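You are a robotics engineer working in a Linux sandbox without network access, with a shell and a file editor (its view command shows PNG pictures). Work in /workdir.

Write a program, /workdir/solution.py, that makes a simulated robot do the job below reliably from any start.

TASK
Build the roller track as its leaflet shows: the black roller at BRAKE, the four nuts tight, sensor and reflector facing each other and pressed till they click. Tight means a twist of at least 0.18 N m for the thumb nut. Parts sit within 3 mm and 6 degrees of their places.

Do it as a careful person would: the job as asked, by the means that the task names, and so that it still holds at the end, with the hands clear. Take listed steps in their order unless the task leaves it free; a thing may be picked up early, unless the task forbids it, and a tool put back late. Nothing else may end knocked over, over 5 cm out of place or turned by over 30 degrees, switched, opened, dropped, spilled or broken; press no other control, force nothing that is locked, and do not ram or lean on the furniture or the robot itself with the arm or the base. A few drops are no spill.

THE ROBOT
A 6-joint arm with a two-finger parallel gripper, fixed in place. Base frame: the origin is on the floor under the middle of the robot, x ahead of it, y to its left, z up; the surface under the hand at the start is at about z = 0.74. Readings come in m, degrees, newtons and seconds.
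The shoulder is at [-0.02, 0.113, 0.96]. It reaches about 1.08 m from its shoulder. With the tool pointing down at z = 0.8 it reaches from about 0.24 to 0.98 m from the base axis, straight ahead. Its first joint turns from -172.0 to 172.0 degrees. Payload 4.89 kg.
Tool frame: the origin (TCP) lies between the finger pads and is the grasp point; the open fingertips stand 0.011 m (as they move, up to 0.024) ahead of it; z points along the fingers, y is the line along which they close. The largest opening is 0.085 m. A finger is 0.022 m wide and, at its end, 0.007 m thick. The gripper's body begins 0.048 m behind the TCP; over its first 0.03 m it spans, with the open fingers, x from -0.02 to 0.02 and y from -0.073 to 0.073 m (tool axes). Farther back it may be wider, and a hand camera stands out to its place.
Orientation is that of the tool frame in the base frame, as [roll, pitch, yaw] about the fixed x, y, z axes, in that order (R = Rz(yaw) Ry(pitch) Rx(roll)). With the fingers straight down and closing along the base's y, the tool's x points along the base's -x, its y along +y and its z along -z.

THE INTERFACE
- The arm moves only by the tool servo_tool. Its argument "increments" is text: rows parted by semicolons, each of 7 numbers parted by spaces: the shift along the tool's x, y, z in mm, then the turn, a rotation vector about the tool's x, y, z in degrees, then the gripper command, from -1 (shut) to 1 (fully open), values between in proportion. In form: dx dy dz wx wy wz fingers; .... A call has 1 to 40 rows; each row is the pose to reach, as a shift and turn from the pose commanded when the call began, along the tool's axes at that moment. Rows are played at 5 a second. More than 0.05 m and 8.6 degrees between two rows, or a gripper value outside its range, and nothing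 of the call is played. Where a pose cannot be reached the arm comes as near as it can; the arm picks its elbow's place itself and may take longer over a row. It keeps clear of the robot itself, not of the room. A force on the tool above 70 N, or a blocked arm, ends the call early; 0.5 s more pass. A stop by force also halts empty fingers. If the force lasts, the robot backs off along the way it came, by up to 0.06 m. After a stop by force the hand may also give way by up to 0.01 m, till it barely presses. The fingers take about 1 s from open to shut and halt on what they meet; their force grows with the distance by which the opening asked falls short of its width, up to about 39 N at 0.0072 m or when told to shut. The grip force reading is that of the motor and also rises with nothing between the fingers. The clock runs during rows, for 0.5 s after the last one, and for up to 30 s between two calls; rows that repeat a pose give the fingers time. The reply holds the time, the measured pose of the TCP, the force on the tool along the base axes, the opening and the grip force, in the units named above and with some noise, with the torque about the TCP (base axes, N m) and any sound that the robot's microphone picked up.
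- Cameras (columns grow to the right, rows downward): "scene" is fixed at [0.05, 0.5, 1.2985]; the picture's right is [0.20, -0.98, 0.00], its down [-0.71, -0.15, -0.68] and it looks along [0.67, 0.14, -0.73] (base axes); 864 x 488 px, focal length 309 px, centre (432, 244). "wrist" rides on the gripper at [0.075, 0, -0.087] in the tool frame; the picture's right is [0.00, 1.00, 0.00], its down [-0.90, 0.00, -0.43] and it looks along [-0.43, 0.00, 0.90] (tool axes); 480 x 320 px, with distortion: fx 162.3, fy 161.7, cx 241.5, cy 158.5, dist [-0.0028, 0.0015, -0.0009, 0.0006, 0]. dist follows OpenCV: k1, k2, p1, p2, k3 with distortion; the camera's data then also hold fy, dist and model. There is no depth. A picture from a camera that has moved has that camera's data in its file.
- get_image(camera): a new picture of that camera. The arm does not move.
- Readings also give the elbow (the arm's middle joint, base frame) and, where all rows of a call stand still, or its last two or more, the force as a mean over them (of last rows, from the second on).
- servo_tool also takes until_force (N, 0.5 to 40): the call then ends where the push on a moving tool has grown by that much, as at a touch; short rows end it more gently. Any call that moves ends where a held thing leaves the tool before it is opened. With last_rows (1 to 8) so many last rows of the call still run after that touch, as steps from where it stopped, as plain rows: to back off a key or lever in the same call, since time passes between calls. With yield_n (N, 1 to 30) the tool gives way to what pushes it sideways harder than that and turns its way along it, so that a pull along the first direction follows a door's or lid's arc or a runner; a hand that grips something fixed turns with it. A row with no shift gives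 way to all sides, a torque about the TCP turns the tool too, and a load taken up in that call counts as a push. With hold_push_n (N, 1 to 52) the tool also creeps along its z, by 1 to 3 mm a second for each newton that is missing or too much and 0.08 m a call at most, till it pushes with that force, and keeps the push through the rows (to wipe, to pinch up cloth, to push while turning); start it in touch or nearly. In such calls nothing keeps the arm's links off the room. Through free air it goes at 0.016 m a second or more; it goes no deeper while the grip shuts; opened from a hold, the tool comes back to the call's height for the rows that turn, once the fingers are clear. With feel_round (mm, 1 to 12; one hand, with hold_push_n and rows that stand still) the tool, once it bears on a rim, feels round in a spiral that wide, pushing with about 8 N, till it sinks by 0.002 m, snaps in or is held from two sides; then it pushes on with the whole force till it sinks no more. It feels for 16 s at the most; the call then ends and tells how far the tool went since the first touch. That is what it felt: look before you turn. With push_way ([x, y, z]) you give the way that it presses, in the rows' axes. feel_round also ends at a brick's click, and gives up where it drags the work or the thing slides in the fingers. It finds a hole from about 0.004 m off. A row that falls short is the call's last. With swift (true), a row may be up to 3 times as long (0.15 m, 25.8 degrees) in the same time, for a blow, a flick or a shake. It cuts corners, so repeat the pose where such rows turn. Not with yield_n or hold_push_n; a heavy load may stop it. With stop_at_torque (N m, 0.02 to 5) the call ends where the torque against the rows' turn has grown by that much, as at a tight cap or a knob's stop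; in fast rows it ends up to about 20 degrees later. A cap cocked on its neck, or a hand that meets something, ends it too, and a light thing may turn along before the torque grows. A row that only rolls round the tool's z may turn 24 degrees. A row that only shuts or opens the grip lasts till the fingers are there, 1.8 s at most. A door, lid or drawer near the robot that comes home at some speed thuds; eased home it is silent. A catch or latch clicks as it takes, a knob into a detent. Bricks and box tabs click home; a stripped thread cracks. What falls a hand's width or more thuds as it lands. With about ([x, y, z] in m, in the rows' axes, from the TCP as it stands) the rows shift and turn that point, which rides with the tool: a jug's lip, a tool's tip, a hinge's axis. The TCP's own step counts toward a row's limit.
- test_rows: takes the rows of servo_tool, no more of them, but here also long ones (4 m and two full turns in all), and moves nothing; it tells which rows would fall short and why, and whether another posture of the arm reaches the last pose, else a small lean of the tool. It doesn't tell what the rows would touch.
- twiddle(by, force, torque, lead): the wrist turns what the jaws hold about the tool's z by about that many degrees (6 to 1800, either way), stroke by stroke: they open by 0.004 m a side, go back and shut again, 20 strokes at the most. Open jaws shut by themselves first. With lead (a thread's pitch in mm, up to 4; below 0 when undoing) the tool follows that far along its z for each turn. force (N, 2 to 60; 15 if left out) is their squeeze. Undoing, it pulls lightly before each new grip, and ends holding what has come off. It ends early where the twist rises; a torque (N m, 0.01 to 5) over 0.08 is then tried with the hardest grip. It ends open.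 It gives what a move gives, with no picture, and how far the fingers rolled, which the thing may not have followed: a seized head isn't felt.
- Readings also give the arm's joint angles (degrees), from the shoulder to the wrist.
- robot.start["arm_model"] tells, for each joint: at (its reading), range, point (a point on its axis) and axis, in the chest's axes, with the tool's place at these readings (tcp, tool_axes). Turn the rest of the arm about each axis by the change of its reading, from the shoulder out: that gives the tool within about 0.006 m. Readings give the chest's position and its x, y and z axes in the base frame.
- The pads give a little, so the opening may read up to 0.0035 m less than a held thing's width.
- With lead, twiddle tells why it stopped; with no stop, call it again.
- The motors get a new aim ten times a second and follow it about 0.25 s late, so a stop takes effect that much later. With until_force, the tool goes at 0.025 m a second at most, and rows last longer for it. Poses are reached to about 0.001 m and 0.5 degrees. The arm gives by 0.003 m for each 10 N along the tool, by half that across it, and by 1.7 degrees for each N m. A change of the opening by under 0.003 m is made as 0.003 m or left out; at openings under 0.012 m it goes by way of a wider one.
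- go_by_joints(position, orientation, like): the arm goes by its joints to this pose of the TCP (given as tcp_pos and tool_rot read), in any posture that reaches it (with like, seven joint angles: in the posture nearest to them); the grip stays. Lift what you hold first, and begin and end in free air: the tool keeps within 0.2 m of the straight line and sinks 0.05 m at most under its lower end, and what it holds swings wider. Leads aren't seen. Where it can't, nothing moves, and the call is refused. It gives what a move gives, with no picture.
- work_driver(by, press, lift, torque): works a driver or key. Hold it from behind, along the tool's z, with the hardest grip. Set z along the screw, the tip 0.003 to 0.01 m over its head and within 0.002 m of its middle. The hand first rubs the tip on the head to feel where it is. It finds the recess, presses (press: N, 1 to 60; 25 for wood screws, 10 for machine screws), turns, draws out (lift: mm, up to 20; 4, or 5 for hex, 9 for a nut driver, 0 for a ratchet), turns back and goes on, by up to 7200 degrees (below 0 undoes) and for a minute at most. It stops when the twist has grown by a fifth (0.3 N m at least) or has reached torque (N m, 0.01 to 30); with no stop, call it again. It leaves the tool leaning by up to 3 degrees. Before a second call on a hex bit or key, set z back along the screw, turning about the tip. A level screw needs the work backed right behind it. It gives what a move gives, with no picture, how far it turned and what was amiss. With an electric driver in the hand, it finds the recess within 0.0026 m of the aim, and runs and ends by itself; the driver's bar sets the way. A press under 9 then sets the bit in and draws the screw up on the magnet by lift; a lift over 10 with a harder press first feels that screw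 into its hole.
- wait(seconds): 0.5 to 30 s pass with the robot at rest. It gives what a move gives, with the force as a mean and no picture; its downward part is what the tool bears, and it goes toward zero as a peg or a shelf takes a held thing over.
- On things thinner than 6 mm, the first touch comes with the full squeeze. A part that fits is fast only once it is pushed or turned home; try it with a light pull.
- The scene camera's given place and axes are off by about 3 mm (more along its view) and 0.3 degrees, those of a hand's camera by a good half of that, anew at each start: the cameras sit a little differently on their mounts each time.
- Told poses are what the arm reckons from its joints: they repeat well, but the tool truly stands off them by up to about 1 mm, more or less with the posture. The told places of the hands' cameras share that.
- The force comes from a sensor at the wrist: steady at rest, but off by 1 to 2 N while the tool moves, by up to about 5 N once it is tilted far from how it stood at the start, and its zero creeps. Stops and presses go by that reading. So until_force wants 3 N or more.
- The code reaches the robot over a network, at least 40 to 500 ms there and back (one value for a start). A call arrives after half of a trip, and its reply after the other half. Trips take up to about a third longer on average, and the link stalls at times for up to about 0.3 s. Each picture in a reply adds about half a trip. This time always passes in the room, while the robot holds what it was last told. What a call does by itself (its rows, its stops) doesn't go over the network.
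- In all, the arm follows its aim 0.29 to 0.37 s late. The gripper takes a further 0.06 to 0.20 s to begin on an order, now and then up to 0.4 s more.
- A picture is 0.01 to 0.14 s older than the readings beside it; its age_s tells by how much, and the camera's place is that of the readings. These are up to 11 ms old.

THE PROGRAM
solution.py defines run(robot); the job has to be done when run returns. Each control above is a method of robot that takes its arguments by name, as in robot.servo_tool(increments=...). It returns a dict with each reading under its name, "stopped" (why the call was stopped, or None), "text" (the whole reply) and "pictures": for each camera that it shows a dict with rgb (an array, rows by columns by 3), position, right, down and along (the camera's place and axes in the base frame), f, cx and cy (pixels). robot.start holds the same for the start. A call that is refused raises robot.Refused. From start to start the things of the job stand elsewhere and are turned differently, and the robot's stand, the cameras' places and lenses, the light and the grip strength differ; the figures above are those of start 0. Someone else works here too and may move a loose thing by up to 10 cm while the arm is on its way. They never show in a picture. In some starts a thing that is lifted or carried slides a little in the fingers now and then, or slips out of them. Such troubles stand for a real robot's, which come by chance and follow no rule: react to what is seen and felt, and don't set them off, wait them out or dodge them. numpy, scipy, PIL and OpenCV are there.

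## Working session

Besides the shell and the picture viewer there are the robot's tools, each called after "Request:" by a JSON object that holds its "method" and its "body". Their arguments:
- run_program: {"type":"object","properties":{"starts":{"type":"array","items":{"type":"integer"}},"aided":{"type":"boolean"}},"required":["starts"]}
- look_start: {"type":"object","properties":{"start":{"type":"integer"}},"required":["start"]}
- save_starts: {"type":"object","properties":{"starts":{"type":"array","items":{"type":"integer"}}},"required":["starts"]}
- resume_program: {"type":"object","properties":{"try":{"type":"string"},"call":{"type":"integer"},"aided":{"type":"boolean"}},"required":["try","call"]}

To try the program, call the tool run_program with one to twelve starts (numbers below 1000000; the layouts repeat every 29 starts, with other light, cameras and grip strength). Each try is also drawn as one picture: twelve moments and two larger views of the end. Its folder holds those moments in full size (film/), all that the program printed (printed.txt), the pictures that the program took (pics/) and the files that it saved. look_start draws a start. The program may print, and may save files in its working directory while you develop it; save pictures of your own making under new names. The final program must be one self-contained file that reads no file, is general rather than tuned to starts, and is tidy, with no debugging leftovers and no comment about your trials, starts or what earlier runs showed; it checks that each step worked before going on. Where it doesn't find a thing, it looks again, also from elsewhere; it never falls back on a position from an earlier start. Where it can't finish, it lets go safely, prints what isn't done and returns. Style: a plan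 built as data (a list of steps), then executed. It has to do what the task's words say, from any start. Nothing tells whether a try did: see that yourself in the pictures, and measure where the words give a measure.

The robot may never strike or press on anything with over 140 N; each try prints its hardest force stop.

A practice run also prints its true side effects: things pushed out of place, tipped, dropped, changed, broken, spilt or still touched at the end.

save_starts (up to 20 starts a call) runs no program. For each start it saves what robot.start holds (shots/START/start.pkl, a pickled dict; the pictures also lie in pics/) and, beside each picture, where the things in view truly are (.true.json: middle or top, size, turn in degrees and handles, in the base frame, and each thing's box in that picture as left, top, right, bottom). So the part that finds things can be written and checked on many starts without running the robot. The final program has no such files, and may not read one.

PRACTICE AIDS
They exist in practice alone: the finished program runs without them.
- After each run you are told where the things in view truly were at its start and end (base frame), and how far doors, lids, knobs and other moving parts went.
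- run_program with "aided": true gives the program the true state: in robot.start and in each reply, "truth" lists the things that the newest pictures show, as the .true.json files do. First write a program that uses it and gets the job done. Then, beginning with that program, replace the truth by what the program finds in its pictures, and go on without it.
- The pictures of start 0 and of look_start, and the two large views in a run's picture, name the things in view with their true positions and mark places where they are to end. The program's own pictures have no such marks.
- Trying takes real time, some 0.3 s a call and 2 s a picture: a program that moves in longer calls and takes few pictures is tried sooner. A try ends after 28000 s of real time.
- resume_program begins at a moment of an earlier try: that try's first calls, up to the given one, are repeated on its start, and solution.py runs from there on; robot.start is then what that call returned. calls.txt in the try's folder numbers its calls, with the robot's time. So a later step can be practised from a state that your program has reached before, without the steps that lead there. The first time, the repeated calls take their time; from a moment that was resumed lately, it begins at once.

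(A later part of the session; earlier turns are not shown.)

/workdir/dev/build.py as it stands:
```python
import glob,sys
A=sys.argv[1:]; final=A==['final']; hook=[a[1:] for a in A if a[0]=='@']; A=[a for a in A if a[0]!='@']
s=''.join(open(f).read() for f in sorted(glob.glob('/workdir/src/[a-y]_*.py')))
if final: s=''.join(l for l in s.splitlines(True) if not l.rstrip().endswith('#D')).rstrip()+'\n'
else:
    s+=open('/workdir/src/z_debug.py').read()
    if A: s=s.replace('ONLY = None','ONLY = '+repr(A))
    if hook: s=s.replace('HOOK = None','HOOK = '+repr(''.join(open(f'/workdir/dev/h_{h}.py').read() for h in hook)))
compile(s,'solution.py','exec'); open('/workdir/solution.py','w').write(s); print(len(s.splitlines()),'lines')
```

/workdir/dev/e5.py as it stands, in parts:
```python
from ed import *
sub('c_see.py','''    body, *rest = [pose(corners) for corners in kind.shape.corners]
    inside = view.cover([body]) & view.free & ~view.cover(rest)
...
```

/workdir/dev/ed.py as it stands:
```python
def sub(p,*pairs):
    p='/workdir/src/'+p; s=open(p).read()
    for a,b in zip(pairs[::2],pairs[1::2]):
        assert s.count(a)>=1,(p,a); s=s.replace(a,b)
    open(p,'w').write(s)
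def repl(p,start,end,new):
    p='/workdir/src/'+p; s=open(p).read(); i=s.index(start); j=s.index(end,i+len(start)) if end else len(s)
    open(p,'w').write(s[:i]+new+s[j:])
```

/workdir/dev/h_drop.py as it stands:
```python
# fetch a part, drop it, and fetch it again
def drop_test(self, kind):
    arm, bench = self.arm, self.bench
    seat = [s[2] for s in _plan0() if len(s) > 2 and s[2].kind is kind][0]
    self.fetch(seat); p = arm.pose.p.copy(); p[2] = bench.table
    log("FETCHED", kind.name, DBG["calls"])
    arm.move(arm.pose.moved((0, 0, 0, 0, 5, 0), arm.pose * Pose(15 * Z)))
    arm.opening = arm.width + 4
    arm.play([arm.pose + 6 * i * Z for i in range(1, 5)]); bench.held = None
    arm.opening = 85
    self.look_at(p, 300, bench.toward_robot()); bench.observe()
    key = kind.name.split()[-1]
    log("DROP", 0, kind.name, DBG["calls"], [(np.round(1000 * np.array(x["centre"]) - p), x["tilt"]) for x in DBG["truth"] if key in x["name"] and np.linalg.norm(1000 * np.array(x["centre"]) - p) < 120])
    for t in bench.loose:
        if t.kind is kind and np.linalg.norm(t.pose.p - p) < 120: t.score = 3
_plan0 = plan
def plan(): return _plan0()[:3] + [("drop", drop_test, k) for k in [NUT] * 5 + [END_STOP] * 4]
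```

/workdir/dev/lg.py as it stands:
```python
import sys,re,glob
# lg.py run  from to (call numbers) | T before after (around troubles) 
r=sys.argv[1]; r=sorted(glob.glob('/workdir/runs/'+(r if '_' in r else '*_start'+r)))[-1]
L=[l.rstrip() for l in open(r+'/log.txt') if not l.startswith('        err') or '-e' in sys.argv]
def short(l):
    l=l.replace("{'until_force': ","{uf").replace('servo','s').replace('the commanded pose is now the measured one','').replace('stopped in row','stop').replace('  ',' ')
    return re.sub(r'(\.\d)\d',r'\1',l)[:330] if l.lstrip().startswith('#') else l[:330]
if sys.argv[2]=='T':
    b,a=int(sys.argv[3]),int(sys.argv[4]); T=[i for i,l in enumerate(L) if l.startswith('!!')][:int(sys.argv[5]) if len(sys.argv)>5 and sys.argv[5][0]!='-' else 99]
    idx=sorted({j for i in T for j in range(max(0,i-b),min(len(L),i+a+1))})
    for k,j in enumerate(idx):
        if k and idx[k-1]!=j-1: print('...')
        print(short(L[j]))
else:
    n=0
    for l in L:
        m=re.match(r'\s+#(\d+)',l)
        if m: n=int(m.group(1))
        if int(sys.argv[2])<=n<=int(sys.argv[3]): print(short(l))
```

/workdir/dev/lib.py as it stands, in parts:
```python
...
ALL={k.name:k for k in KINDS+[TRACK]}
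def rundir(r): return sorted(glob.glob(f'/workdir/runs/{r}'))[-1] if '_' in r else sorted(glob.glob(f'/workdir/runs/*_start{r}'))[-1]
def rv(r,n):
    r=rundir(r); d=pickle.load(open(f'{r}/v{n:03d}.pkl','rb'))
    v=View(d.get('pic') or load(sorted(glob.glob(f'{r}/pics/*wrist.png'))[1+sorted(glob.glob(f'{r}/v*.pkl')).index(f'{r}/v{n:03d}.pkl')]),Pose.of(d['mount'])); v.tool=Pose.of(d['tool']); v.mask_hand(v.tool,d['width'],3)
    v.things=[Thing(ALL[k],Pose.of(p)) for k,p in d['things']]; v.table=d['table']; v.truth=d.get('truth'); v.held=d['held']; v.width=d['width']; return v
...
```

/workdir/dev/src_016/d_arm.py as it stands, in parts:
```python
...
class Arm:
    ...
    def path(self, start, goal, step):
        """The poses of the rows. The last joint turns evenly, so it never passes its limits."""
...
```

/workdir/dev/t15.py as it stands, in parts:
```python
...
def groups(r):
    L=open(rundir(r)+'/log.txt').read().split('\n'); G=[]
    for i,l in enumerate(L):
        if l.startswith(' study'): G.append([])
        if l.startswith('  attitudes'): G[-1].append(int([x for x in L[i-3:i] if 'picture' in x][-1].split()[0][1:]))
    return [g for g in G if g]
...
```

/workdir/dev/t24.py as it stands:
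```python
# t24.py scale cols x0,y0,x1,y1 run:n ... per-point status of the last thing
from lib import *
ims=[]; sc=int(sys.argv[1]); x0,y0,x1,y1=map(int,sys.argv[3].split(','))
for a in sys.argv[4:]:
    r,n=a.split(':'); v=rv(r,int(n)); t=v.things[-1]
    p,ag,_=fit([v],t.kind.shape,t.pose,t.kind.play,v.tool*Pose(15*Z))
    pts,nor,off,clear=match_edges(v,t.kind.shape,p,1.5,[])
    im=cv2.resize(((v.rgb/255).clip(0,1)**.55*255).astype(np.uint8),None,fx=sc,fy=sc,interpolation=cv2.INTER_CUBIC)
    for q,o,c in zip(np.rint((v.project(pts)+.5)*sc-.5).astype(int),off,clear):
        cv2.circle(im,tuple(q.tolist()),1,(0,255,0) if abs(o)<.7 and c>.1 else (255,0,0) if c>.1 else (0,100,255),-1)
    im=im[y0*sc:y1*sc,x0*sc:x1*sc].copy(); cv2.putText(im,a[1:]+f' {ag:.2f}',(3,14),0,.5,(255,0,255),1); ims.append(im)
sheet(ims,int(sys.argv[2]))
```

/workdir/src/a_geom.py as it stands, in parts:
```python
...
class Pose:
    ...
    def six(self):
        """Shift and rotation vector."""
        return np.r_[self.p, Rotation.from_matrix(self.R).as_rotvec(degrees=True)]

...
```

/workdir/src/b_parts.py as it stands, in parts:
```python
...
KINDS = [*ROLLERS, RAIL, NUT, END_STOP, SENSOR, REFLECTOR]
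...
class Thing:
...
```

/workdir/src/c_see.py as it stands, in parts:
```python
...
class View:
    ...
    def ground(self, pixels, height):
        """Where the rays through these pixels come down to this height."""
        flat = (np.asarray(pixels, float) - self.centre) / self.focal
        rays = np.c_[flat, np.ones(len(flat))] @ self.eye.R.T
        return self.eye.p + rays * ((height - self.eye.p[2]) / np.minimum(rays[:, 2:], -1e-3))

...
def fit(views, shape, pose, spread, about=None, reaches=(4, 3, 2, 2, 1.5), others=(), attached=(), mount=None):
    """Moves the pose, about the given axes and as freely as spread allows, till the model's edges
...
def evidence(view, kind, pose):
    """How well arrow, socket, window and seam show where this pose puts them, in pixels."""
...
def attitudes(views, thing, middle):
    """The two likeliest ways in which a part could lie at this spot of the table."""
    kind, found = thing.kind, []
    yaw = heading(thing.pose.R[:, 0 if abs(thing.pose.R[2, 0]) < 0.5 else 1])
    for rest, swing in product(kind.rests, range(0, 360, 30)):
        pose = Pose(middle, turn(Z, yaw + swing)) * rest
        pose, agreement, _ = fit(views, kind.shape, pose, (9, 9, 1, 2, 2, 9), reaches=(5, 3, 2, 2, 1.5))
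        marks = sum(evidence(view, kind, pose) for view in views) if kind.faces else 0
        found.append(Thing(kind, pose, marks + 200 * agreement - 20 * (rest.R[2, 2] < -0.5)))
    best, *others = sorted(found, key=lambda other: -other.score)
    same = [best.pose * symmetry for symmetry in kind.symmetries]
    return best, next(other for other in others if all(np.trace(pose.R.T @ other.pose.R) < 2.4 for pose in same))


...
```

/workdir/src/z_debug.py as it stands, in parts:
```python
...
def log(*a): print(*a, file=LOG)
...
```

```bash
cd /workdir/dev; for r in 019_start24 019_start26; do echo $r; grep -E 'attitudes|route|DROP|FETCHED|!!|held|gone: [a-z]|look_anew|slide' ../runs/$r/log.txt | sed 's/array//g' | cut -c1-170; done
```

```text
019_start24
  observe 0.5s 16 new: thumb nut[ 341 -191    7]0.85(0.75, 0.91, 1.0) gone: thumb nut[ 337 -192   13]0.89(0.68, 1.0, 1.0)
  observe 0.3s 16 new: thumb nut[-285 -217    7]0.80(0.85, 0.77, 1.0) thumb nut[-245  -80    7]0.90(0.75, 0.97, 1.0) gone: thumb nut[-289 -218    7]1.00(0.75, 0.97, 1.0)
  attitudes [(197, [0, 0, 1]), (136, [0, 0, -1])]
 route 0.7s thumb nut [-244.  -79.    7.] [(2, 26, 0.0), (0, 15, 0.0)]
  held 0.79 0.87 [0.25 -0.21 0.32 0.00 0.00 -0.00]
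FETCHED thumb nut 34
DROP 0 thumb nut 38 [(([-25., -58.,   7.]), 180)]
  attitudes [(199, [0, 0, 1]), (179, [0, 0, -1])]
  attitudes [(196, [0, 0, 1]), (174, [0, 0, -1])]
 route 0.2s thumb nut [-221. -138.    2.] None
 route 2.3s thumb nut [-221. -138.    2.] None
 look_anew
  attitudes [(186, [0, 0, 1]), (129, [-1, 0, 0])]
 route 0.6s thumb nut [-285. -217.    7.] [(0, 26, 0.0), (0, 15, 0.0)]
  held 0.62 0.9 [-0.68 -0.13 0.03 0.00 0.00 -0.00]
FETCHED thumb nut 62
DROP 0 thumb nut 66 []
  attitudes [(199, [0, 0, 1]), (177, [0, 0, -1])]
  attitudes [(199, [0, 0, 1]), (178, [0, 0, -1])]
  attitudes [(193, [0, 0, 1]), (171, [0, 0, -1])]
 route 0.2s thumb nut [-340. -255.    2.] None
 route 2.0s thumb nut [-340. -255.    2.] None
 look_anew
  observe 0.2s 16 new: sensor[ 191 -156   11]0.67(0.86, 0.58, 1.0) gone: sensor[ 191 -156   13]0.82(0.94, 0.75, 1.0)
  attitudes [(187, [0, 0, 1]), (130, [1, 0, 0])]
 route 0.6s thumb nut [ 341. -192.    7.] [(0, 25, 0.0), (0, 15, 0.0)]
  held 0.85 0.87 [-0.17 -0.13 0.09 0.00 0.00 -0.00]
FETCHED thumb nut 95
DROP 0 thumb nut 99 []
  attitudes [(196, [0, 0, 1]), (172, [0, 0, -1])]
  attitudes [(196, [0, 0, 1]), (175, [0, 0, -1])]
  attitudes [(197, [0, 0, 1]), (176, [0, 0, -1])]
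 route 0.2s thumb nut [ 280. -159.    2.] None
 route 2.1s thumb nut [ 280. -159.    2.] None
 look_anew
  attitudes [(191, [0, 0, 1]), (129, [-1, 0, 0])]
 route 0.7s thumb nut [ 452. -160.    7.] [(0, 14, 0.0), (0, 15, 0.0)]
  held 0.72 0.86 [0.83 -0.16 0.30 0.00 0.00 -0.00]
FETCHED thumb nut 128
DROP 0 thumb nut 132 []
  attitudes [(186, [0, 0, 1]), (125, [-1, 0, 0])]
 route 0.6s thumb nut [ 460. -175.    7.] [(0, 23, 0.0), (0, 15, 0.0)]
  held 0.9 0.87 [0.43 -0.14 0.19 0.00 0.00 -0.00]
FETCHED thumb nut 146
DROP 0 thumb nut 150 []
  attitudes [(195, [0, 0, 1]), (83, [-1, 0, 0])]
 route 0.2s end stop [445.  -2.  18.] [(0, -54, 0.0), (0, -23, 0.0)]
  held 1.0 0.98 [-0.77 -0.13 -0.04 0.00 -0.12 -0.04]
FETCHED end stop 164
DROP 0 end stop 168 []
  attitudes [(195, [-1, 0, 0]), (64, [0, 0, 1])]
 route 0.0s end stop [435.  -8.   8.] None
 route 3.1s end stop [435.  -8.   8.] [(45, -128, 0.0), (45, -11, 0.0), (0, 80, 0.0), (0, -23, 0.0)]
  held 0.66 0.26 [-1.14 -0.16 -0.25 -0.00 0.14 0.14]
  held 1.0 0.99 [-1.59 -0.11 0.01 -0.01 -0.50 0.32]
  attitudes [(196, [0, 0, 1]), (64, [-1, 0, 0])]
 route 0.2s end stop [-179. -240.   17.] [(0, 79, 0.0), (0, -23, 0.0)]
  held 1.0 0.93 [0.78 -0.24 -0.25 -0.00 -0.10 -0.03]
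FETCHED end stop 203
DROP 0 end stop 207 []
  attitudes [(197, [-1, 0, 0]), (54, [0, 0, 1])]
 route 0.0s end stop [-168. -251.    8.] None
 route 3.0s end stop [-168. -251.    8.] [(45, -10, 0.0), (45, -3, 0.0), (0, 87, 0.0), (0, -23, 0.0)]
  held 1.0 1.0 [-0.34 -0.35 0.19 0.00 -0.73 -0.25]
  held 0.99 0.99 [-0.43 -0.31 0.18 0.01 -0.21 -0.23]
  attitudes [(198, [0, 0, 1]), (61, [-1, 0, 0])]
 route 0.2s end stop [-259. -201.   18.] [(0, 87, 0.0), (0, -23, 0.0)]
  held 0.99 0.93 [-0.12 -0.25 0.02 -0.00 -0.56 -0.14]
FETCHED end stop 242
DROP 0 end stop 246 []
  attitudes [(191, [-1, 0, 0]), (56, [0, 0, 1])]
 route 0.0s end stop [-251. -231.    9.] None
 route 3.0s end stop [-251. -231.    9.] [(45, 1, 0.0), (45, 14, 0.0), (0, 103, 0.0), (0, -23, 0.0)]
  held 1.0 1.0 [-0.93 -0.19 0.56 0.00 -1.26 -0.02]
  held 1.0 1.0 [-0.94 -0.17 0.66 -0.00 -1.31 0.05]
  attitudes [(192, [0, 0, 1]), (66, [-1, 0, 0])]
 route 0.2s end stop [-120. -241.   17.] [(0, 103, 0.0), (0, -23, 0.0)]
  held 0.99 0.93 [0.40 -0.18 -0.01 0.01 -0.10 -0.15]
FETCHED end stop 281
DROP 0 end stop 285 []
019_start26
  observe 0.4s 16 new: thumb nut[ 314 -216    7]0.85(0.68, 0.93, 1.0) thumb nut[ 219 -114    7]0.92(0.77, 1.0, 1.0) gone: thumb nut[ 314 -215    7]1.00(0.73, 1.0, 1.0)
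  attitudes [(197, [0, 0, 1]), (135, [-1, 0, 0])]
 route 0.6s thumb nut [ 219. -115.    8.] [(2, 19, 0.0), (0, 26, 0.0)]
  held 0.77 0.82 [0.35 0.20 0.06 -0.00 0.00 -0.00]
FETCHED thumb nut 36
DROP 0 thumb nut 40 [(([ 0., 28.,  7.]), 0)]
  attitudes [(199, [0, 0, 1]), (142, [1, 0, 0])]
 route 0.7s thumb nut [197. -95.   8.] [(2, 64, 0.0), (0, 26, 0.0)]
  held 0.82 0.84 [0.39 0.13 0.12 -0.00 0.00 0.00]
FETCHED thumb nut 54
DROP 0 thumb nut 58 []
  attitudes [(194, [0, 0, 1]), (131, [-1, 0, 0])]
 route 0.7s thumb nut [-158. -207.    8.] [(0, 18, 0.0), (0, 26, 0.0)]
  held 0.82 0.91 [0.28 0.18 0.06 0.00 -0.00 -0.00]
FETCHED thumb nut 70
DROP 0 thumb nut 74 []
  attitudes [(200, [0, 0, 1]), (178, [0, 0, -1])]
  attitudes [(200, [0, 0, 1]), (178, [0, 0, -1])]
 route 0.2s thumb nut [-164. -270.    3.] None
 route 2.0s thumb nut [-164. -270.    3.] None
 look_anew
  attitudes [(197, [0, 0, 1]), (130, [1, 0, 0])]
 route 0.6s thumb nut [-317. -187.    8.] [(0, 16, 0.0), (0, 26, 0.0)]
  held 0.77 0.89 [0.22 0.24 0.01 0.00 -0.00 -0.00]
FETCHED thumb nut 98
DROP 0 thumb nut 102 []
  attitudes [(193, [0, 0, 1]), (138, [-1, 0, 0])]
 route 0.5s thumb nut [ 313. -216.    8.] [(1, 15, 0.0), (0, 26, 0.0)]
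  held 0.73 0.86 [0.35 0.24 0.12 0.00 0.00 -0.00]
FETCHED thumb nut 118
DROP 0 thumb nut 122 []
  attitudes [(200, [0, 0, 1]), (76, [-1, 0, 0])]
 route 0.1s end stop [469. -24.  18.] [(10, 19, 0.0), (10, -25, 0.0)]
  held 1.0 0.95 [-0.25 0.33 0.19 0.01 -0.00 0.11]
FETCHED end stop 136
DROP 0 end stop 140 []
  attitudes [(200, [0, 0, 1]), (72, [-1, 0, 0])]
 route 0.1s end stop [470. -27.  18.] [(10, 12, 0.0), (10, -25, 0.0)]
  held 1.0 0.95 [0.24 0.33 0.48 -0.00 0.11 0.15]
FETCHED end stop 154
DROP 0 end stop 158 []
  attitudes [(200, [0, 0, 1]), (50, [-1, 0, 0])]
 route 0.1s end stop [469. -27.  18.] [(10, 21, 0.0), (10, -25, 0.0)]
  held 1.0 0.95 [0.71 0.29 -0.00 0.00 0.44 0.08]
FETCHED end stop 172
DROP 0 end stop 176 []
  attitudes [(199, [-1, 0, 0]), (53, [0, 0, 1])]
 route 0.0s end stop [470. -49.   9.] None
 route 3.1s end stop [470. -49.   9.] [(45, 107, 0.0), (45, 20, 0.0), (0, 109, 0.0), (0, -24, 0.0)]
  held 1.0 0.87 [1.37 0.36 0.01 0.00 -0.04 -0.06]
  held 1.0 0.98 [1.03 0.33 0.23 0.00 -0.41 -0.07]
  attitudes [(187, [0, 0, 1]), (69, [-1, 0, 0])]
 route 0.2s end stop [-220. -220.   18.] [(0, 109, 0.0), (0, -24, 0.0)]
  held 1.0 0.94 [0.34 0.42 0.32 0.02 -0.15 0.01]
FETCHED end stop 211
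DROP 0 end stop 215 []
```

```bash
cd /workdir/dev; python3 - <<'E'
from ed import *
sub('c_see.py','''        pose, agreement, _ = fit(views, kind.shape, pose, (9, 9, 1, 2, 2, 9), reaches=(5, 3, 2, 2, 1.5))
''','''        pose, agreement, _ = fit(views, kind.shape, pose, spread, reaches=(5, 3, 2, 2, 1.5))
''','''    kind, found = thing.kind, []
    yaw =''','''    kind, found = thing.kind, []
    spread = (9, 9, 1, 2, 2, 9) if kind.faces else (9, 9, 0.03, 0, 0, 9)    # a block tips if it lies on its window
    yaw =''')
E
cat > t10.py <<'E'
from lib import *
from multiprocessing import Pool
def one(r):
    L=open(rundir(r)+'/log.txt').read().split('\n'); groups=[]; O=[]
    for i,l in enumerate(L):
        if l.startswith(' study'): groups.append([]); on=True
        elif groups and l.startswith((' route',' survey','!!')): on=False
        elif groups and on and 'picture' in l: groups[-1].append(int(l.split()[0][1:]))
        if l.startswith('  attitudes'): groups[-1].append(l[12:].replace(' ',''))
    for g in groups:
        old=[x for x in g if isinstance(x,str)]; g=[x for x in g if not isinstance(x,str)]
        if len(g)<2: continue
        vs=[rv(r,n) for n in g]; c=vs[0].ground([vs[0].centre],vs[0].table+10)[0]
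        ts=[min([t for t in v.things if t.kind in KINDS and len(t.kind.rests)>1],key=lambda t:np.linalg.norm(t.pose.p-c)) for v in vs]; t=ts[0]
        if sys.argv[1] not in t.kind.name and not (sys.argv[1]=='optic' and t.kind.faces): continue
        t0=time.time(); A=attitudes(vs[:2],t,np.r_[np.mean([x.pose.p[:2] for x in ts[:2]],0),vs[0].table])
        O.append(f'{r[1:3]}{r[9:]}#{g[0]} {t.kind.name[:3]} '+' '.join(f'{round(x.score)}{np.round(x.pose.R[2]).astype(int)}'.replace(' ','') for x in A)+f' diff {np.linalg.norm((A[0].pose.inv*ts[-1].pose).six[3:]):.0f} {time.time()-t0:.1f}s old {old[-1] if old else ""}')
    return O
print(*sum(Pool(2).map(one,[os.path.basename(r) for a in sys.argv[2:] for r in sorted(glob.glob('/workdir/runs/'+a+'*'))]),[]),sep='\n')
E
python3 t10.py nut 019;  python3 t10.py optic 015 016
```

```text
1924#24 thu 197[001] 108[-100] diff 30 0.5s old [(197,[0,0,1]),(136,[0,0,-1])]
1924#42 thu 172[00-1] 98[-100] diff 180 0.4s old [(196,[0,0,1]),(174,[0,0,-1])]
1924#52 thu 179[001] 120[-100] diff 60 0.4s old [(186,[0,0,1]),(129,[-1,0,0])]
1924#70 thu 174[00-1] 106[-100] diff 179 0.4s old [(193,[0,0,1]),(171,[0,0,-1])]
1924#85 thu 197[001] 130[100] diff 60 0.4s old [(187,[0,0,1]),(130,[1,0,0])]
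1924#105 thu 174[00-1] 106[-100] diff 179 0.4s old [(197,[0,0,1]),(176,[0,0,-1])]
1924#118 thu 193[001] 129[-100] diff 90 0.4s old [(191,[0,0,1]),(129,[-1,0,0])]
1924#136 thu 194[001] 127[100] diff 120 0.4s old [(186,[0,0,1]),(125,[-1,0,0])]
1926#26 thu 194[001] 134[100] diff 120 0.4s old [(197,[0,0,1]),(135,[-1,0,0])]
1926#44 thu 180[001] 132[-100] diff 60 0.4s old [(199,[0,0,1]),(142,[1,0,0])]
1926#60 thu 182[001] 125[-100] diff 60 0.4s old [(194,[0,0,1]),(131,[-1,0,0])]
1926#78 thu 172[00-1] 122[-100] diff 180 0.4s old [(200,[0,0,1]),(178,[0,0,-1])]
1926#88 thu 189[001] 121[100] diff 150 0.4s old [(197,[0,0,1]),(130,[1,0,0])]
1926#108 thu 176[001] 123[100] diff 90 0.4s old [(193,[0,0,1]),(138,[-1,0,0])]
1513#327 ref 111[0-10] 54[0-10] diff 1 1.2s old [(-52,[0,-1,0]),(-112,[0,-1,0])]
1513#349 ref 112[0-10] 52[0-10] diff 1 1.2s old [(-47,[0,-1,0]),(-113,[0,-1,0])]
1513#369 ref 85[001] -84[00-1] diff 0 1.1s old [(-63,[0,0,1]),(-252,[0,0,1])]
1513#407 sen 112[100] 40[-100] diff 1 1.2s old [(-59,[1,0,0]),(-132,[-1,0,0])]
1513#427 sen 123[001] -67[00-1] diff 2 1.1s old [(-41,[0,0,1]),(-278,[0,0,-1])]
1514#418 ref 113[0-10] 71[0-10] diff 0 1.2s old [(-51,[0,-1,0]),(-99,[0,-1,0])]
1514#440 ref 83[001] -89[00-1] diff 0 1.1s old [(-67,[0,0,1]),(-257,[0,0,-1])]
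1514#482 sen 126[100] 62[-100] diff 1 1.2s old [(-42,[1,0,0]),(-104,[-1,0,0])]
1514#502 sen 117[001] -51[00-1] diff 4 1.1s old [(-31,[0,0,1]),(-244,[0,0,-1])]
1515#322 ref 106[0-10] 51[0-10] diff 0 1.1s old [(-59,[0,-1,0]),(-116,[0,-1,0])]
1515#355 ref 87[001] -36[0-10] diff 0 1.1s old [(-84,[0,0,1]),(-257,[0,0,-1])]
1515#392 sen 113[100] -2[100] diff 1 1.1s old [(-56,[1,0,0]),(-181,[-1,0,0])]
1515#412 sen 121[001] -53[00-1] diff 1 1.1s old [(-36,[0,0,1]),(-250,[0,0,1])]
1516#371 ref 97[0-10] 53[0-10] diff 1 1.1s old [(-77,[0,-1,0]),(-123,[0,-1,0])]
1516#391 ref 80[001] -10[00-1] diff 1 1.1s old [(-78,[0,0,1]),(-218,[0,0,-1])]
1516#430 sen 104[100] 49[-100] diff 1 1.1s old [(-59,[1,0,0]),(-119,[-1,0,0])]
1516#450 sen 121[001] -53[00-1] diff 2 1.1s old [(-36,[0,0,1]),(-248,[0,0,-1])]
1517#318 ref 133[0-10] 72[0-10] diff 1 1.1s old [(-29,[0,-1,0]),(-93,[0,-1,0])]
1517#338 ref 103[0-10] 84[0-10] diff 0 1.1s old [(-46,[0,-1,0]),(-106,[0,-1,0])]
1517#358 ref 99[001] 27[0-10] diff 0 1.1s old [(-50,[0,0,1]),(-209,[0,0,-1])]
1517#398 sen 113[100] 56[-100] diff 1 1.1s old [(-69,[1,0,0]),(-117,[-1,0,0])]
1517#413 sen 117[100] 59[-100] diff 1 1.1s old [(-58,[1,0,0]),(-108,[-1,0,0])]
1517#428 sen 110[100] 43[-100] diff 1 1.1s old [(-57,[1,0,0]),(-113,[-1,0,0])]
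1517#448 sen 116[001] -50[00-1] diff 2 1.1s old [(-42,[0,0,1]),(-261,[0,0,1])]
1618#366 ref 108[0-10] 65[0-10] diff 0 1.1s old [(-23,[0,-1,0]),(-67,[0,-1,0])]
1618#387 ref 93[001] -45[00-1] diff 0 1.0s old [(-41,[0,0,1]),(-183,[0,0,-1])]
1618#426 sen 115[100] 42[-100] diff 0 1.1s old [(-15,[1,0,0]),(-80,[-1,0,0])]
1618#447 sen 121[001] -75[00-1] diff 0 1.1s old [(-6,[0,0,1]),(-208,[0,0,-1])]
1619#338 ref 123[0-10] 65[0-10] diff 0 1.1s old [(-8,[0,-1,0]),(-65,[0,-1,0])]
1619#359 ref 107[001] -23[00-1] diff 0 1.1s old [(-18,[0,0,1]),(-150,[0,0,-1])]
1619#399 sen 128[100] 60[-100] diff 0 1.1s old [(-5,[1,0,0]),(-66,[-1,0,0])]
1619#420 sen 113[001] -71[00-1] diff 0 1.1s old [(-7,[0,0,1]),(-172,[0,0,-1])]
1620#327 ref 119[0-10] 90[0-10] diff 1 1.1s old [(-35,[0,-1,0]),(-117,[0,-1,0])]
1620#350 ref 108[001] 5[00-1] diff 2 1.1s old [(-23,[0,0,1]),(-127,[0,0,-1])]
1620#391 sen 105[100] -23[100] diff 0 1.2s old [(-13,[1,0,0]),(-139,[1,0,0])]
1620#412 sen 110[001] -30[00-1] diff 1 1.1s old [(-8,[0,0,1]),(-153,[0,0,-1])]
1621#336 ref 111[001] -33[00-1] diff 0 1.1s old [(-10,[0,0,1]),(-156,[0,0,-1])]
1621#377 sen 114[100] 60[-100] diff 0 1.1s old [(-17,[1,0,0]),(-68,[-1,0,0])]
1621#398 sen 124[001] -89[00-1] diff 0 1.1s old [(-5,[0,0,1]),(-221,[0,0,-1])]
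1622#327 ref 126[0-10] 73[0-10] diff 0 1.1s old [(-2,[0,-1,0]),(-56,[0,-1,0])]
1622#348 ref 117[0-10] 73[0-10] diff 0 1.1s old [(-17,[0,-1,0]),(-61,[0,-1,0])]
1622#369 ref 82[001] -57[0-10] diff 0 1.1s old [(-45,[0,0,1]),(-193,[0,0,-1])]
1622#408 sen 134[100] 78[-100] diff 0 1.1s old [(4,[1,0,0]),(-47,[-1,0,0])]
1622#429 sen 115[100] -20[-100] diff 0 1.1s old [(-15,[1,0,0]),(-152,[-1,0,0])]
1622#450 sen 97[001] -139[00-1] diff 0 1.1s old [(-29,[0,0,1]),(-269,[0,0,-1])]
```

```bash
cd /workdir/dev; python3 - <<'E'
from ed import *
sub('c_see.py','''        marks = sum(evidence(view, kind, pose) for view in views) if kind.faces else 0
        found.append(Thing(kind, pose, marks + 200 * agreement - 20 * (rest.R[2, 2] < -0.5)))
''','''        score = 60 * agreement + sum(evidence(view, kind, pose) for view in views) if kind.faces else 200 * agreement
        found.append(Thing(kind, pose, score - 20 * (rest.R[2, 2] < -0.5)))
''')
E
sed -i 's/\[NUT\] \* 5 + \[END_STOP\] \* 4/[NUT] * 5/' h_drop.py; python3 build.py @drop; rm -f c.png; python3 lg.py 019_start24 176 186 | cut -c1-100 | grep -B1 held; python3 t24.py 3 3 130,100,350,280 019_start24:182 019_start24:184
```

```text
1521 lines
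  #184 picture
 held 0.66 0.26 [-1.14 -0.16 -0.25 -0.00 0.14 0.14]
--
  #186 picture
 held 1.0 0.99 [-1.59 -0.11 0.01 -0.01 -0.50 0.32]Traceback (most recent call last):
  File "/workdir/dev/t24.py", line 5, in <module>
    r,n=a.split(':'); v=rv(r,int(n)); t=v.things[-1]
                        ~~^^^^^^^^^^
  File "/workdir/dev/lib.py", line 35, in rv
    r=rundir(r); d=pickle.load(open(f'{r}/v{n:03d}.pkl','rb'))
                               ~~~~^^^^^^^^^^^^^^^^^^^^^^^^^^
FileNotFoundError: [Errno 2] No such file or directory: '/workdir/runs/019_start24/v182.pkl'
```

Request:
{"method": "run_program", "body": {"starts": [24,25], "aided": true}}

```text
start 24: the program ran to its end; ended at 447 s after 200 calls; force stops 0; side effects: none; picture: runs/020_start24/film.png
truly, at the start (base frame, m): track frame middle [0.588, 0.516, 0.784], turned -46.0 degrees; black brake roller middle [0.413, 0.763, 0.761], turned -43.0 degrees; blue roller middle [0.325, 0.846, 0.761], turned -43.0 degrees; blue roller middle [0.369, 0.805, 0.761], turned -43.0 degrees; blue roller middle [0.456, 0.722, 0.761], turned -43.0 degrees; blue roller middle [0.751, 0.355, 0.761], turned -44.0 degrees; blue roller middle [0.794, 0.314, 0.761], turned -44.0 degrees; blue roller middle [0.837, 0.272, 0.761], turned -44.0 degrees; guide rail middle [0.477, 0.262, 0.748], turned -39.0 degrees; guide rail middle [0.455, 0.403, 0.748], turned -58.0 degrees; end stop middle [0.896, 0.196, 0.758], turned 148.0 degrees; thumb nut middle [0.235, 0.573, 0.747], turned -96.0 degrees; thumb nut middle [0.687, 0.139, 0.747], turned 60.0 degrees; thumb nut middle [0.362, 0.64, 0.747], turned 125.0 degrees; thumb nut middle [0.787, 0.081, 0.747], turned 70.0 degrees; light sensor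 middle [0.61, 0.273, 0.751], turned 93.0 degrees
truly, at the end (base frame, m): track frame middle [0.588, 0.516, 0.784], turned -46.0 degrees; black brake roller middle [0.413, 0.763, 0.761], turned -43.0 degrees; blue roller middle [0.325, 0.846, 0.761], turned -43.0 degrees; blue roller middle [0.369, 0.805, 0.761], turned -43.0 degrees; blue roller middle [0.456, 0.722, 0.761], turned -43.0 degrees; blue roller middle [0.751, 0.355, 0.761], turned -44.0 degrees; blue roller middle [0.794, 0.314, 0.761], turned -44.0 degrees; blue roller middle [0.837, 0.272, 0.761], turned -44.0 degrees; guide rail middle [0.477, 0.262, 0.748], turned -39.0 degrees; guide rail middle [0.455, 0.403, 0.748], turned -58.0 degrees; end stop middle [0.896, 0.196, 0.758], turned 148.0 degrees; thumb nut middle [0.196, 0.519, 0.747], turned 27.0 degrees; thumb nut middle [0.348, 0.422, 0.753], turned 120.0 degrees; thumb nut middle [0.272, 0.546, 0.747], turned 140.0 degrees; thumb nut middle [0.291, 0.482, 0.753], turned 120.0 degrees; light sensor middle [0.61, 0.273, 0.751], turned 93.0 degrees
The roller track is built.

start 25: the program ran to its end; ended at 455 s after 191 calls; force stops 0; side effects: none; picture: runs/020_start25/film.png
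truly, at the start (base frame, m): track frame middle [0.629, 0.53, 0.784], turned -46.0 degrees; black brake roller middle [0.338, 0.708, 0.761], turned -72.0 degrees; blue roller middle [0.301, 0.822, 0.761], turned -72.0 degrees; blue roller middle [0.319, 0.765, 0.761], turned -72.0 degrees; blue roller middle [0.356, 0.651, 0.761], turned -72.0 degrees; blue roller middle [0.815, 0.351, 0.761], turned -42.0 degrees; blue roller middle [0.86, 0.311, 0.761], turned -42.0 degrees; blue roller middle [0.905, 0.271, 0.761], turned -42.0 degrees; guide rail middle [0.493, 0.346, 0.748], turned -43.0 degrees; guide rail middle [0.514, 0.455, 0.748], turned -43.0 degrees; end stop middle [0.739, 0.094, 0.758], turned 88.0 degrees; thumb nut middle [0.238, 0.613, 0.747], turned -135.0 degrees; thumb nut middle [0.809, 0.024, 0.747], turned 142.0 degrees; thumb nut middle [0.386, 0.504, 0.747], turned -30.0 degrees; thumb nut middle [0.767, 0.228, 0.747], turned 126.0 degrees; light sensor middle [0.673, 0.262, 0.751], turned 167.0 degrees
truly, at the end (base frame, m): 
The roller track is built.
```

```bash
cd /workdir; ls; ls runs | tail -20; wc -l src/*.py; cd dev; grep -E 'attitudes|route|DROP|FETCHED|!!|held|look_anew|slide' ../runs/020_start2*/log.txt | cut -c1-220 | head -80
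```

```text
dev
pics
runs
shots
solution.py
src
start0
015_start13
015_start14
015_start15
015_start16
015_start17
016_start18
016_start19
016_start20
016_start21
016_start22
016_start23
017_start24
017_start25
018_start24
018_start25
018_start26
019_start24
019_start26
020_start24
020_start25
  180 src/a_geom.py
  203 src/b_parts.py
  326 src/c_see.py
  106 src/d_arm.py
  125 src/e_bench.py
  511 src/f_job.py
   70 src/z_debug.py
 1521 total
../runs/020_start24/log.txt:  attitudes [(186, [0, 0, 1]), (107, [1, 0, 0])]
../runs/020_start24/log.txt: route 0.6s thumb nut [-245.  -79.    7.] [(0, 15, 0.0), (0, 15, 0.0)]
../runs/020_start24/log.txt:  held 0.76 0.88 [-0.51 -0.13 0.18 0.00 0.00 -0.00]
../runs/020_start24/log.txt:FETCHED thumb nut 34
../runs/020_start24/log.txt:DROP 0 thumb nut 38 [(array([-30., -45.,   7.]), 180)]
../runs/020_start24/log.txt:  attitudes [(165, [0, 0, -1]), (106, [1, 0, 0])]
../runs/020_start24/log.txt: route 0.0s thumb nut [-232. -132.    7.] None
../runs/020_start24/log.txt: route 1.3s thumb nut [-232. -132.    7.] [(55, -18, 0.0), (35, 23, 0.0), (45, 10, 0.0), (45, 22, 0.0), (0, 20, 0.0), (0, 15, 0.0)]
../runs/020_start24/log.txt:  held 0.8 0.87 [-1.54 -0.26 -0.08 0.00 0.00 -0.00]
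../runs/020_start24/log.txt:  held 0.42 0.96 [-2.28 -0.09 0.01 0.00 0.00 0.00]
../runs/020_start24/log.txt:  attitudes [(178, [0, 0, 1]), (126, [1, 0, 0])]
../runs/020_start24/log.txt: route 0.6s thumb nut [-285. -217.    7.] [(0, 25, 0.0), (0, 15, 0.0)]
../runs/020_start24/log.txt:  held 0.73 0.89 [0.37 -0.14 0.26 0.00 0.00 -0.00]
../runs/020_start24/log.txt:FETCHED thumb nut 73
../runs/020_start24/log.txt:DROP 0 thumb nut 77 [(array([-39., -55.,   7.]), 180), (array([ 56., -95.,  13.]), 90)]
../runs/020_start24/log.txt:  attitudes [(195, [1, 0, 0]), (167, [-1, 0, 0])]
../runs/020_start24/log.txt:  attitudes [(193, [1, 0, 0]), (185, [-1, 0, 0])]
../runs/020_start24/log.txt: route 0.0s thumb nut [-178. -242.   13.] None
../runs/020_start24/log.txt: route 1.5s thumb nut [-178. -242.   13.] [(45, 10, 0.0), (45, -4, 0.0), (0, -4, 0.0), (0, 15, 0.0)]
../runs/020_start24/log.txt:  held 0.81 0.74 [-0.57 -0.07 -0.10 0.00 0.00 -0.00]
../runs/020_start24/log.txt:  held 0.66 0.99 [-0.55 -0.07 -0.13 0.00 -0.00 -0.00]
../runs/020_start24/log.txt:  attitudes [(195, [0, 0, 1]), (129, [-1, 0, 0])]
../runs/020_start24/log.txt: route 0.6s thumb nut [ 342. -192.    7.] [(0, 25, 0.0), (0, 15, 0.0)]
../runs/020_start24/log.txt:  held 0.97 0.85 [0.41 -0.16 0.15 0.00 0.00 -0.00]
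../runs/020_start24/log.txt:FETCHED thumb nut 114
../runs/020_start24/log.txt:DROP 0 thumb nut 118 [(array([-33.,  56.,   7.]), 180), (array([100., -57.,   7.]), 0)]
../runs/020_start24/log.txt:  attitudes [(178, [0, 0, 1]), (124, [-1, 0, 0])]
../runs/020_start24/log.txt: route 0.6s thumb nut [ 453. -160.    7.] [(0, 23, 0.0), (0, 15, 0.0)]
../runs/020_start24/log.txt:  held 0.88 0.88 [-0.26 -0.12 0.13 0.00 0.00 -0.00]
../runs/020_start24/log.txt:FETCHED thumb nut 132
../runs/020_start24/log.txt:DROP 0 thumb nut 136 [(array([-51.,  40.,   7.]), 180)]
../runs/020_start24/log.txt:  attitudes [(175, [0, 0, -1]), (76, [1, 0, 0])]
../runs/020_start24/log.txt: route 0.0s thumb nut [ 389. -168.    7.] None
../runs/020_start24/log.txt: route 1.3s thumb nut [ 389. -168.    7.] [(55, 24, 0.0), (35, 23, 0.0), (45, 10, 0.0), (45, 22, 0.0), (0, 20, 0.0), (0, 15, 0.0)]
../runs/020_start24/log.txt:  held 0.78 0.89 [0.03 -0.21 0.27 0.00 -0.00 0.00]
../runs/020_start24/log.txt:  held 0.42 0.93 [0.10 -0.08 0.05 0.00 -0.00 0.00]
../runs/020_start24/log.txt:  attitudes [(177, [0, 0, -1]), (67, [1, 0, 0])]
../runs/020_start24/log.txt: route 0.0s thumb nut [ 279. -178.    7.] None
../runs/020_start24/log.txt: route 1.3s thumb nut [ 279. -178.    7.] [(55, 17, 0.0), (35, 13, 0.0), (45, 5, 0.0), (45, 12, 0.0), (0, 11, 0.0), (0, 15, 0.0)]
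../runs/020_start24/log.txt:  held 0.73 0.89 [-0.18 -0.19 0.30 0.00 -0.00 0.00]
../runs/020_start24/log.txt:  held 0.49 0.95 [-0.08 -0.09 0.20 0.00 -0.00 0.00]
../runs/020_start24/log.txt:  attitudes [(196, [0, 0, 1]), (126, [-1, 0, 0])]
../runs/020_start24/log.txt: route 0.6s thumb nut [-260. -160.    7.] [(0, 26, 0.0), (0, 15, 0.0)]
../runs/020_start24/log.txt:  held 0.64 0.89 [0.15 -0.12 0.23 0.00 0.00 -0.00]
../runs/020_start24/log.txt:FETCHED thumb nut 196
../runs/020_start24/log.txt:DROP 0 thumb nut 200 [(array([-23., -48.,   7.]), 180), (array([  -4., -112.,   13.]), 90)]
../runs/020_start25/log.txt:  attitudes [(179, [0, 0, 1]), (97, [1, 0, 0])]
../runs/020_start25/log.txt: route 0.6s thumb nut [-149. -189.    7.] [(0, 20, 0.0), (0, 13, 0.0)]
../runs/020_start25/log.txt:  held 0.54 0.92 [-1.41 -0.03 -0.01 -0.00 0.00 -0.00]
../runs/020_start25/log.txt:FETCHED thumb nut 34
../runs/020_start25/log.txt:DROP 0 thumb nut 38 []
../runs/020_start25/log.txt:  attitudes [(140, [0, 0, -1]), (94, [-1, 0, 0])]
../runs/020_start25/log.txt: route 0.0s thumb nut [-134. -221.    7.] None
../runs/020_start25/log.txt: route 1.3s thumb nut [-134. -221.    7.] [(55, -15, 0.0), (35, 24, 0.0), (45, 11, 0.0), (45, 23, 0.0), (0, 21, 0.0), (0, 13, 0.0)]
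../runs/020_start25/log.txt:  held 0.69 0.9 [-1.42 -0.18 0.04 0.00 -0.00 0.00]
../runs/020_start25/log.txt:  held 0.38 0.9 [-2.10 -0.10 0.05 0.00 0.00 0.00]
../runs/020_start25/log.txt:  attitudes [(180, [0, 0, 1]), (113, [1, 0, 0])]
../runs/020_start25/log.txt: route 0.6s thumb nut [ 315. -107.    7.] [(0, 21, 0.0), (0, 13, 0.0)]
../runs/020_start25/log.txt:  held 0.6 0.89 [-1.34 -0.09 0.17 0.00 0.00 -0.00]
../runs/020_start25/log.txt:FETCHED thumb nut 75
../runs/020_start25/log.txt:DROP 0 thumb nut 79 [(array([-67.,  54.,  13.]), 90)]
../runs/020_start25/log.txt:  attitudes [(170, [0, 0, 1]), (111, [1, 0, 0])]
../runs/020_start25/log.txt: route 0.6s thumb nut [-330. -220.    7.] [(0, 15, 0.0), (0, 13, 0.0)]
../runs/020_start25/log.txt:  held 0.49 0.91 [-0.66 -0.07 0.20 0.00 0.00 -0.00]
../runs/020_start25/log.txt:FETCHED thumb nut 91
../runs/020_start25/log.txt:DROP 0 thumb nut 95 [(array([-70., -24.,   7.]), 180), (array([ 72., -75.,  13.]), 90)]
../runs/020_start25/log.txt:  attitudes [(184, [1, 0, 0]), (168, [-1, 0, 0])]
../runs/020_start25/log.txt:  attitudes [(182, [-1, 0, 0]), (175, [1, 0, 0])]
../runs/020_start25/log.txt: route 0.0s thumb nut [-226. -220.   13.] None
../runs/020_start25/log.txt: route 1.1s thumb nut [-226. -220.   13.] [(45, 11, 0.0), (45, 22, 0.0), (0, 21, 0.0), (0, 13, 0.0)]
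../runs/020_start25/log.txt:  held 0.66 0.79 [0.62 -0.12 0.03 0.00 0.00 -0.00]
../runs/020_start25/log.txt:  held 0.66 0.96 [0.60 -0.10 0.06 0.00 0.00 -0.00]
../runs/020_start25/log.txt:  attitudes [(184, [-1, 0, 0]), (181, [-1, 0, 0])]
../runs/020_start25/log.txt:  attitudes [(178, [1, 0, 0]), (173, [-1, 0, 0])]
../runs/020_start25/log.txt:  attitudes [(176, [-1, 0, 0]), (174, [1, 0, 0])]
../runs/020_start25/log.txt: route 0.0s thumb nut [ 229. -116.   13.] None
../runs/020_start25/log.txt: route 0.4s thumb nut [ 229. -116.   13.] None
../runs/020_start25/log.txt: look_anew
../runs/020_start25/log.txt:  attitudes [(176, [0, 0, 1]), (117, [-1, 0, 0])]
../runs/020_start25/log.txt: route 0.6s thumb nut [-219. -180.    7.] [(0, 21, 0.0), (0, 13, 0.0)]
```

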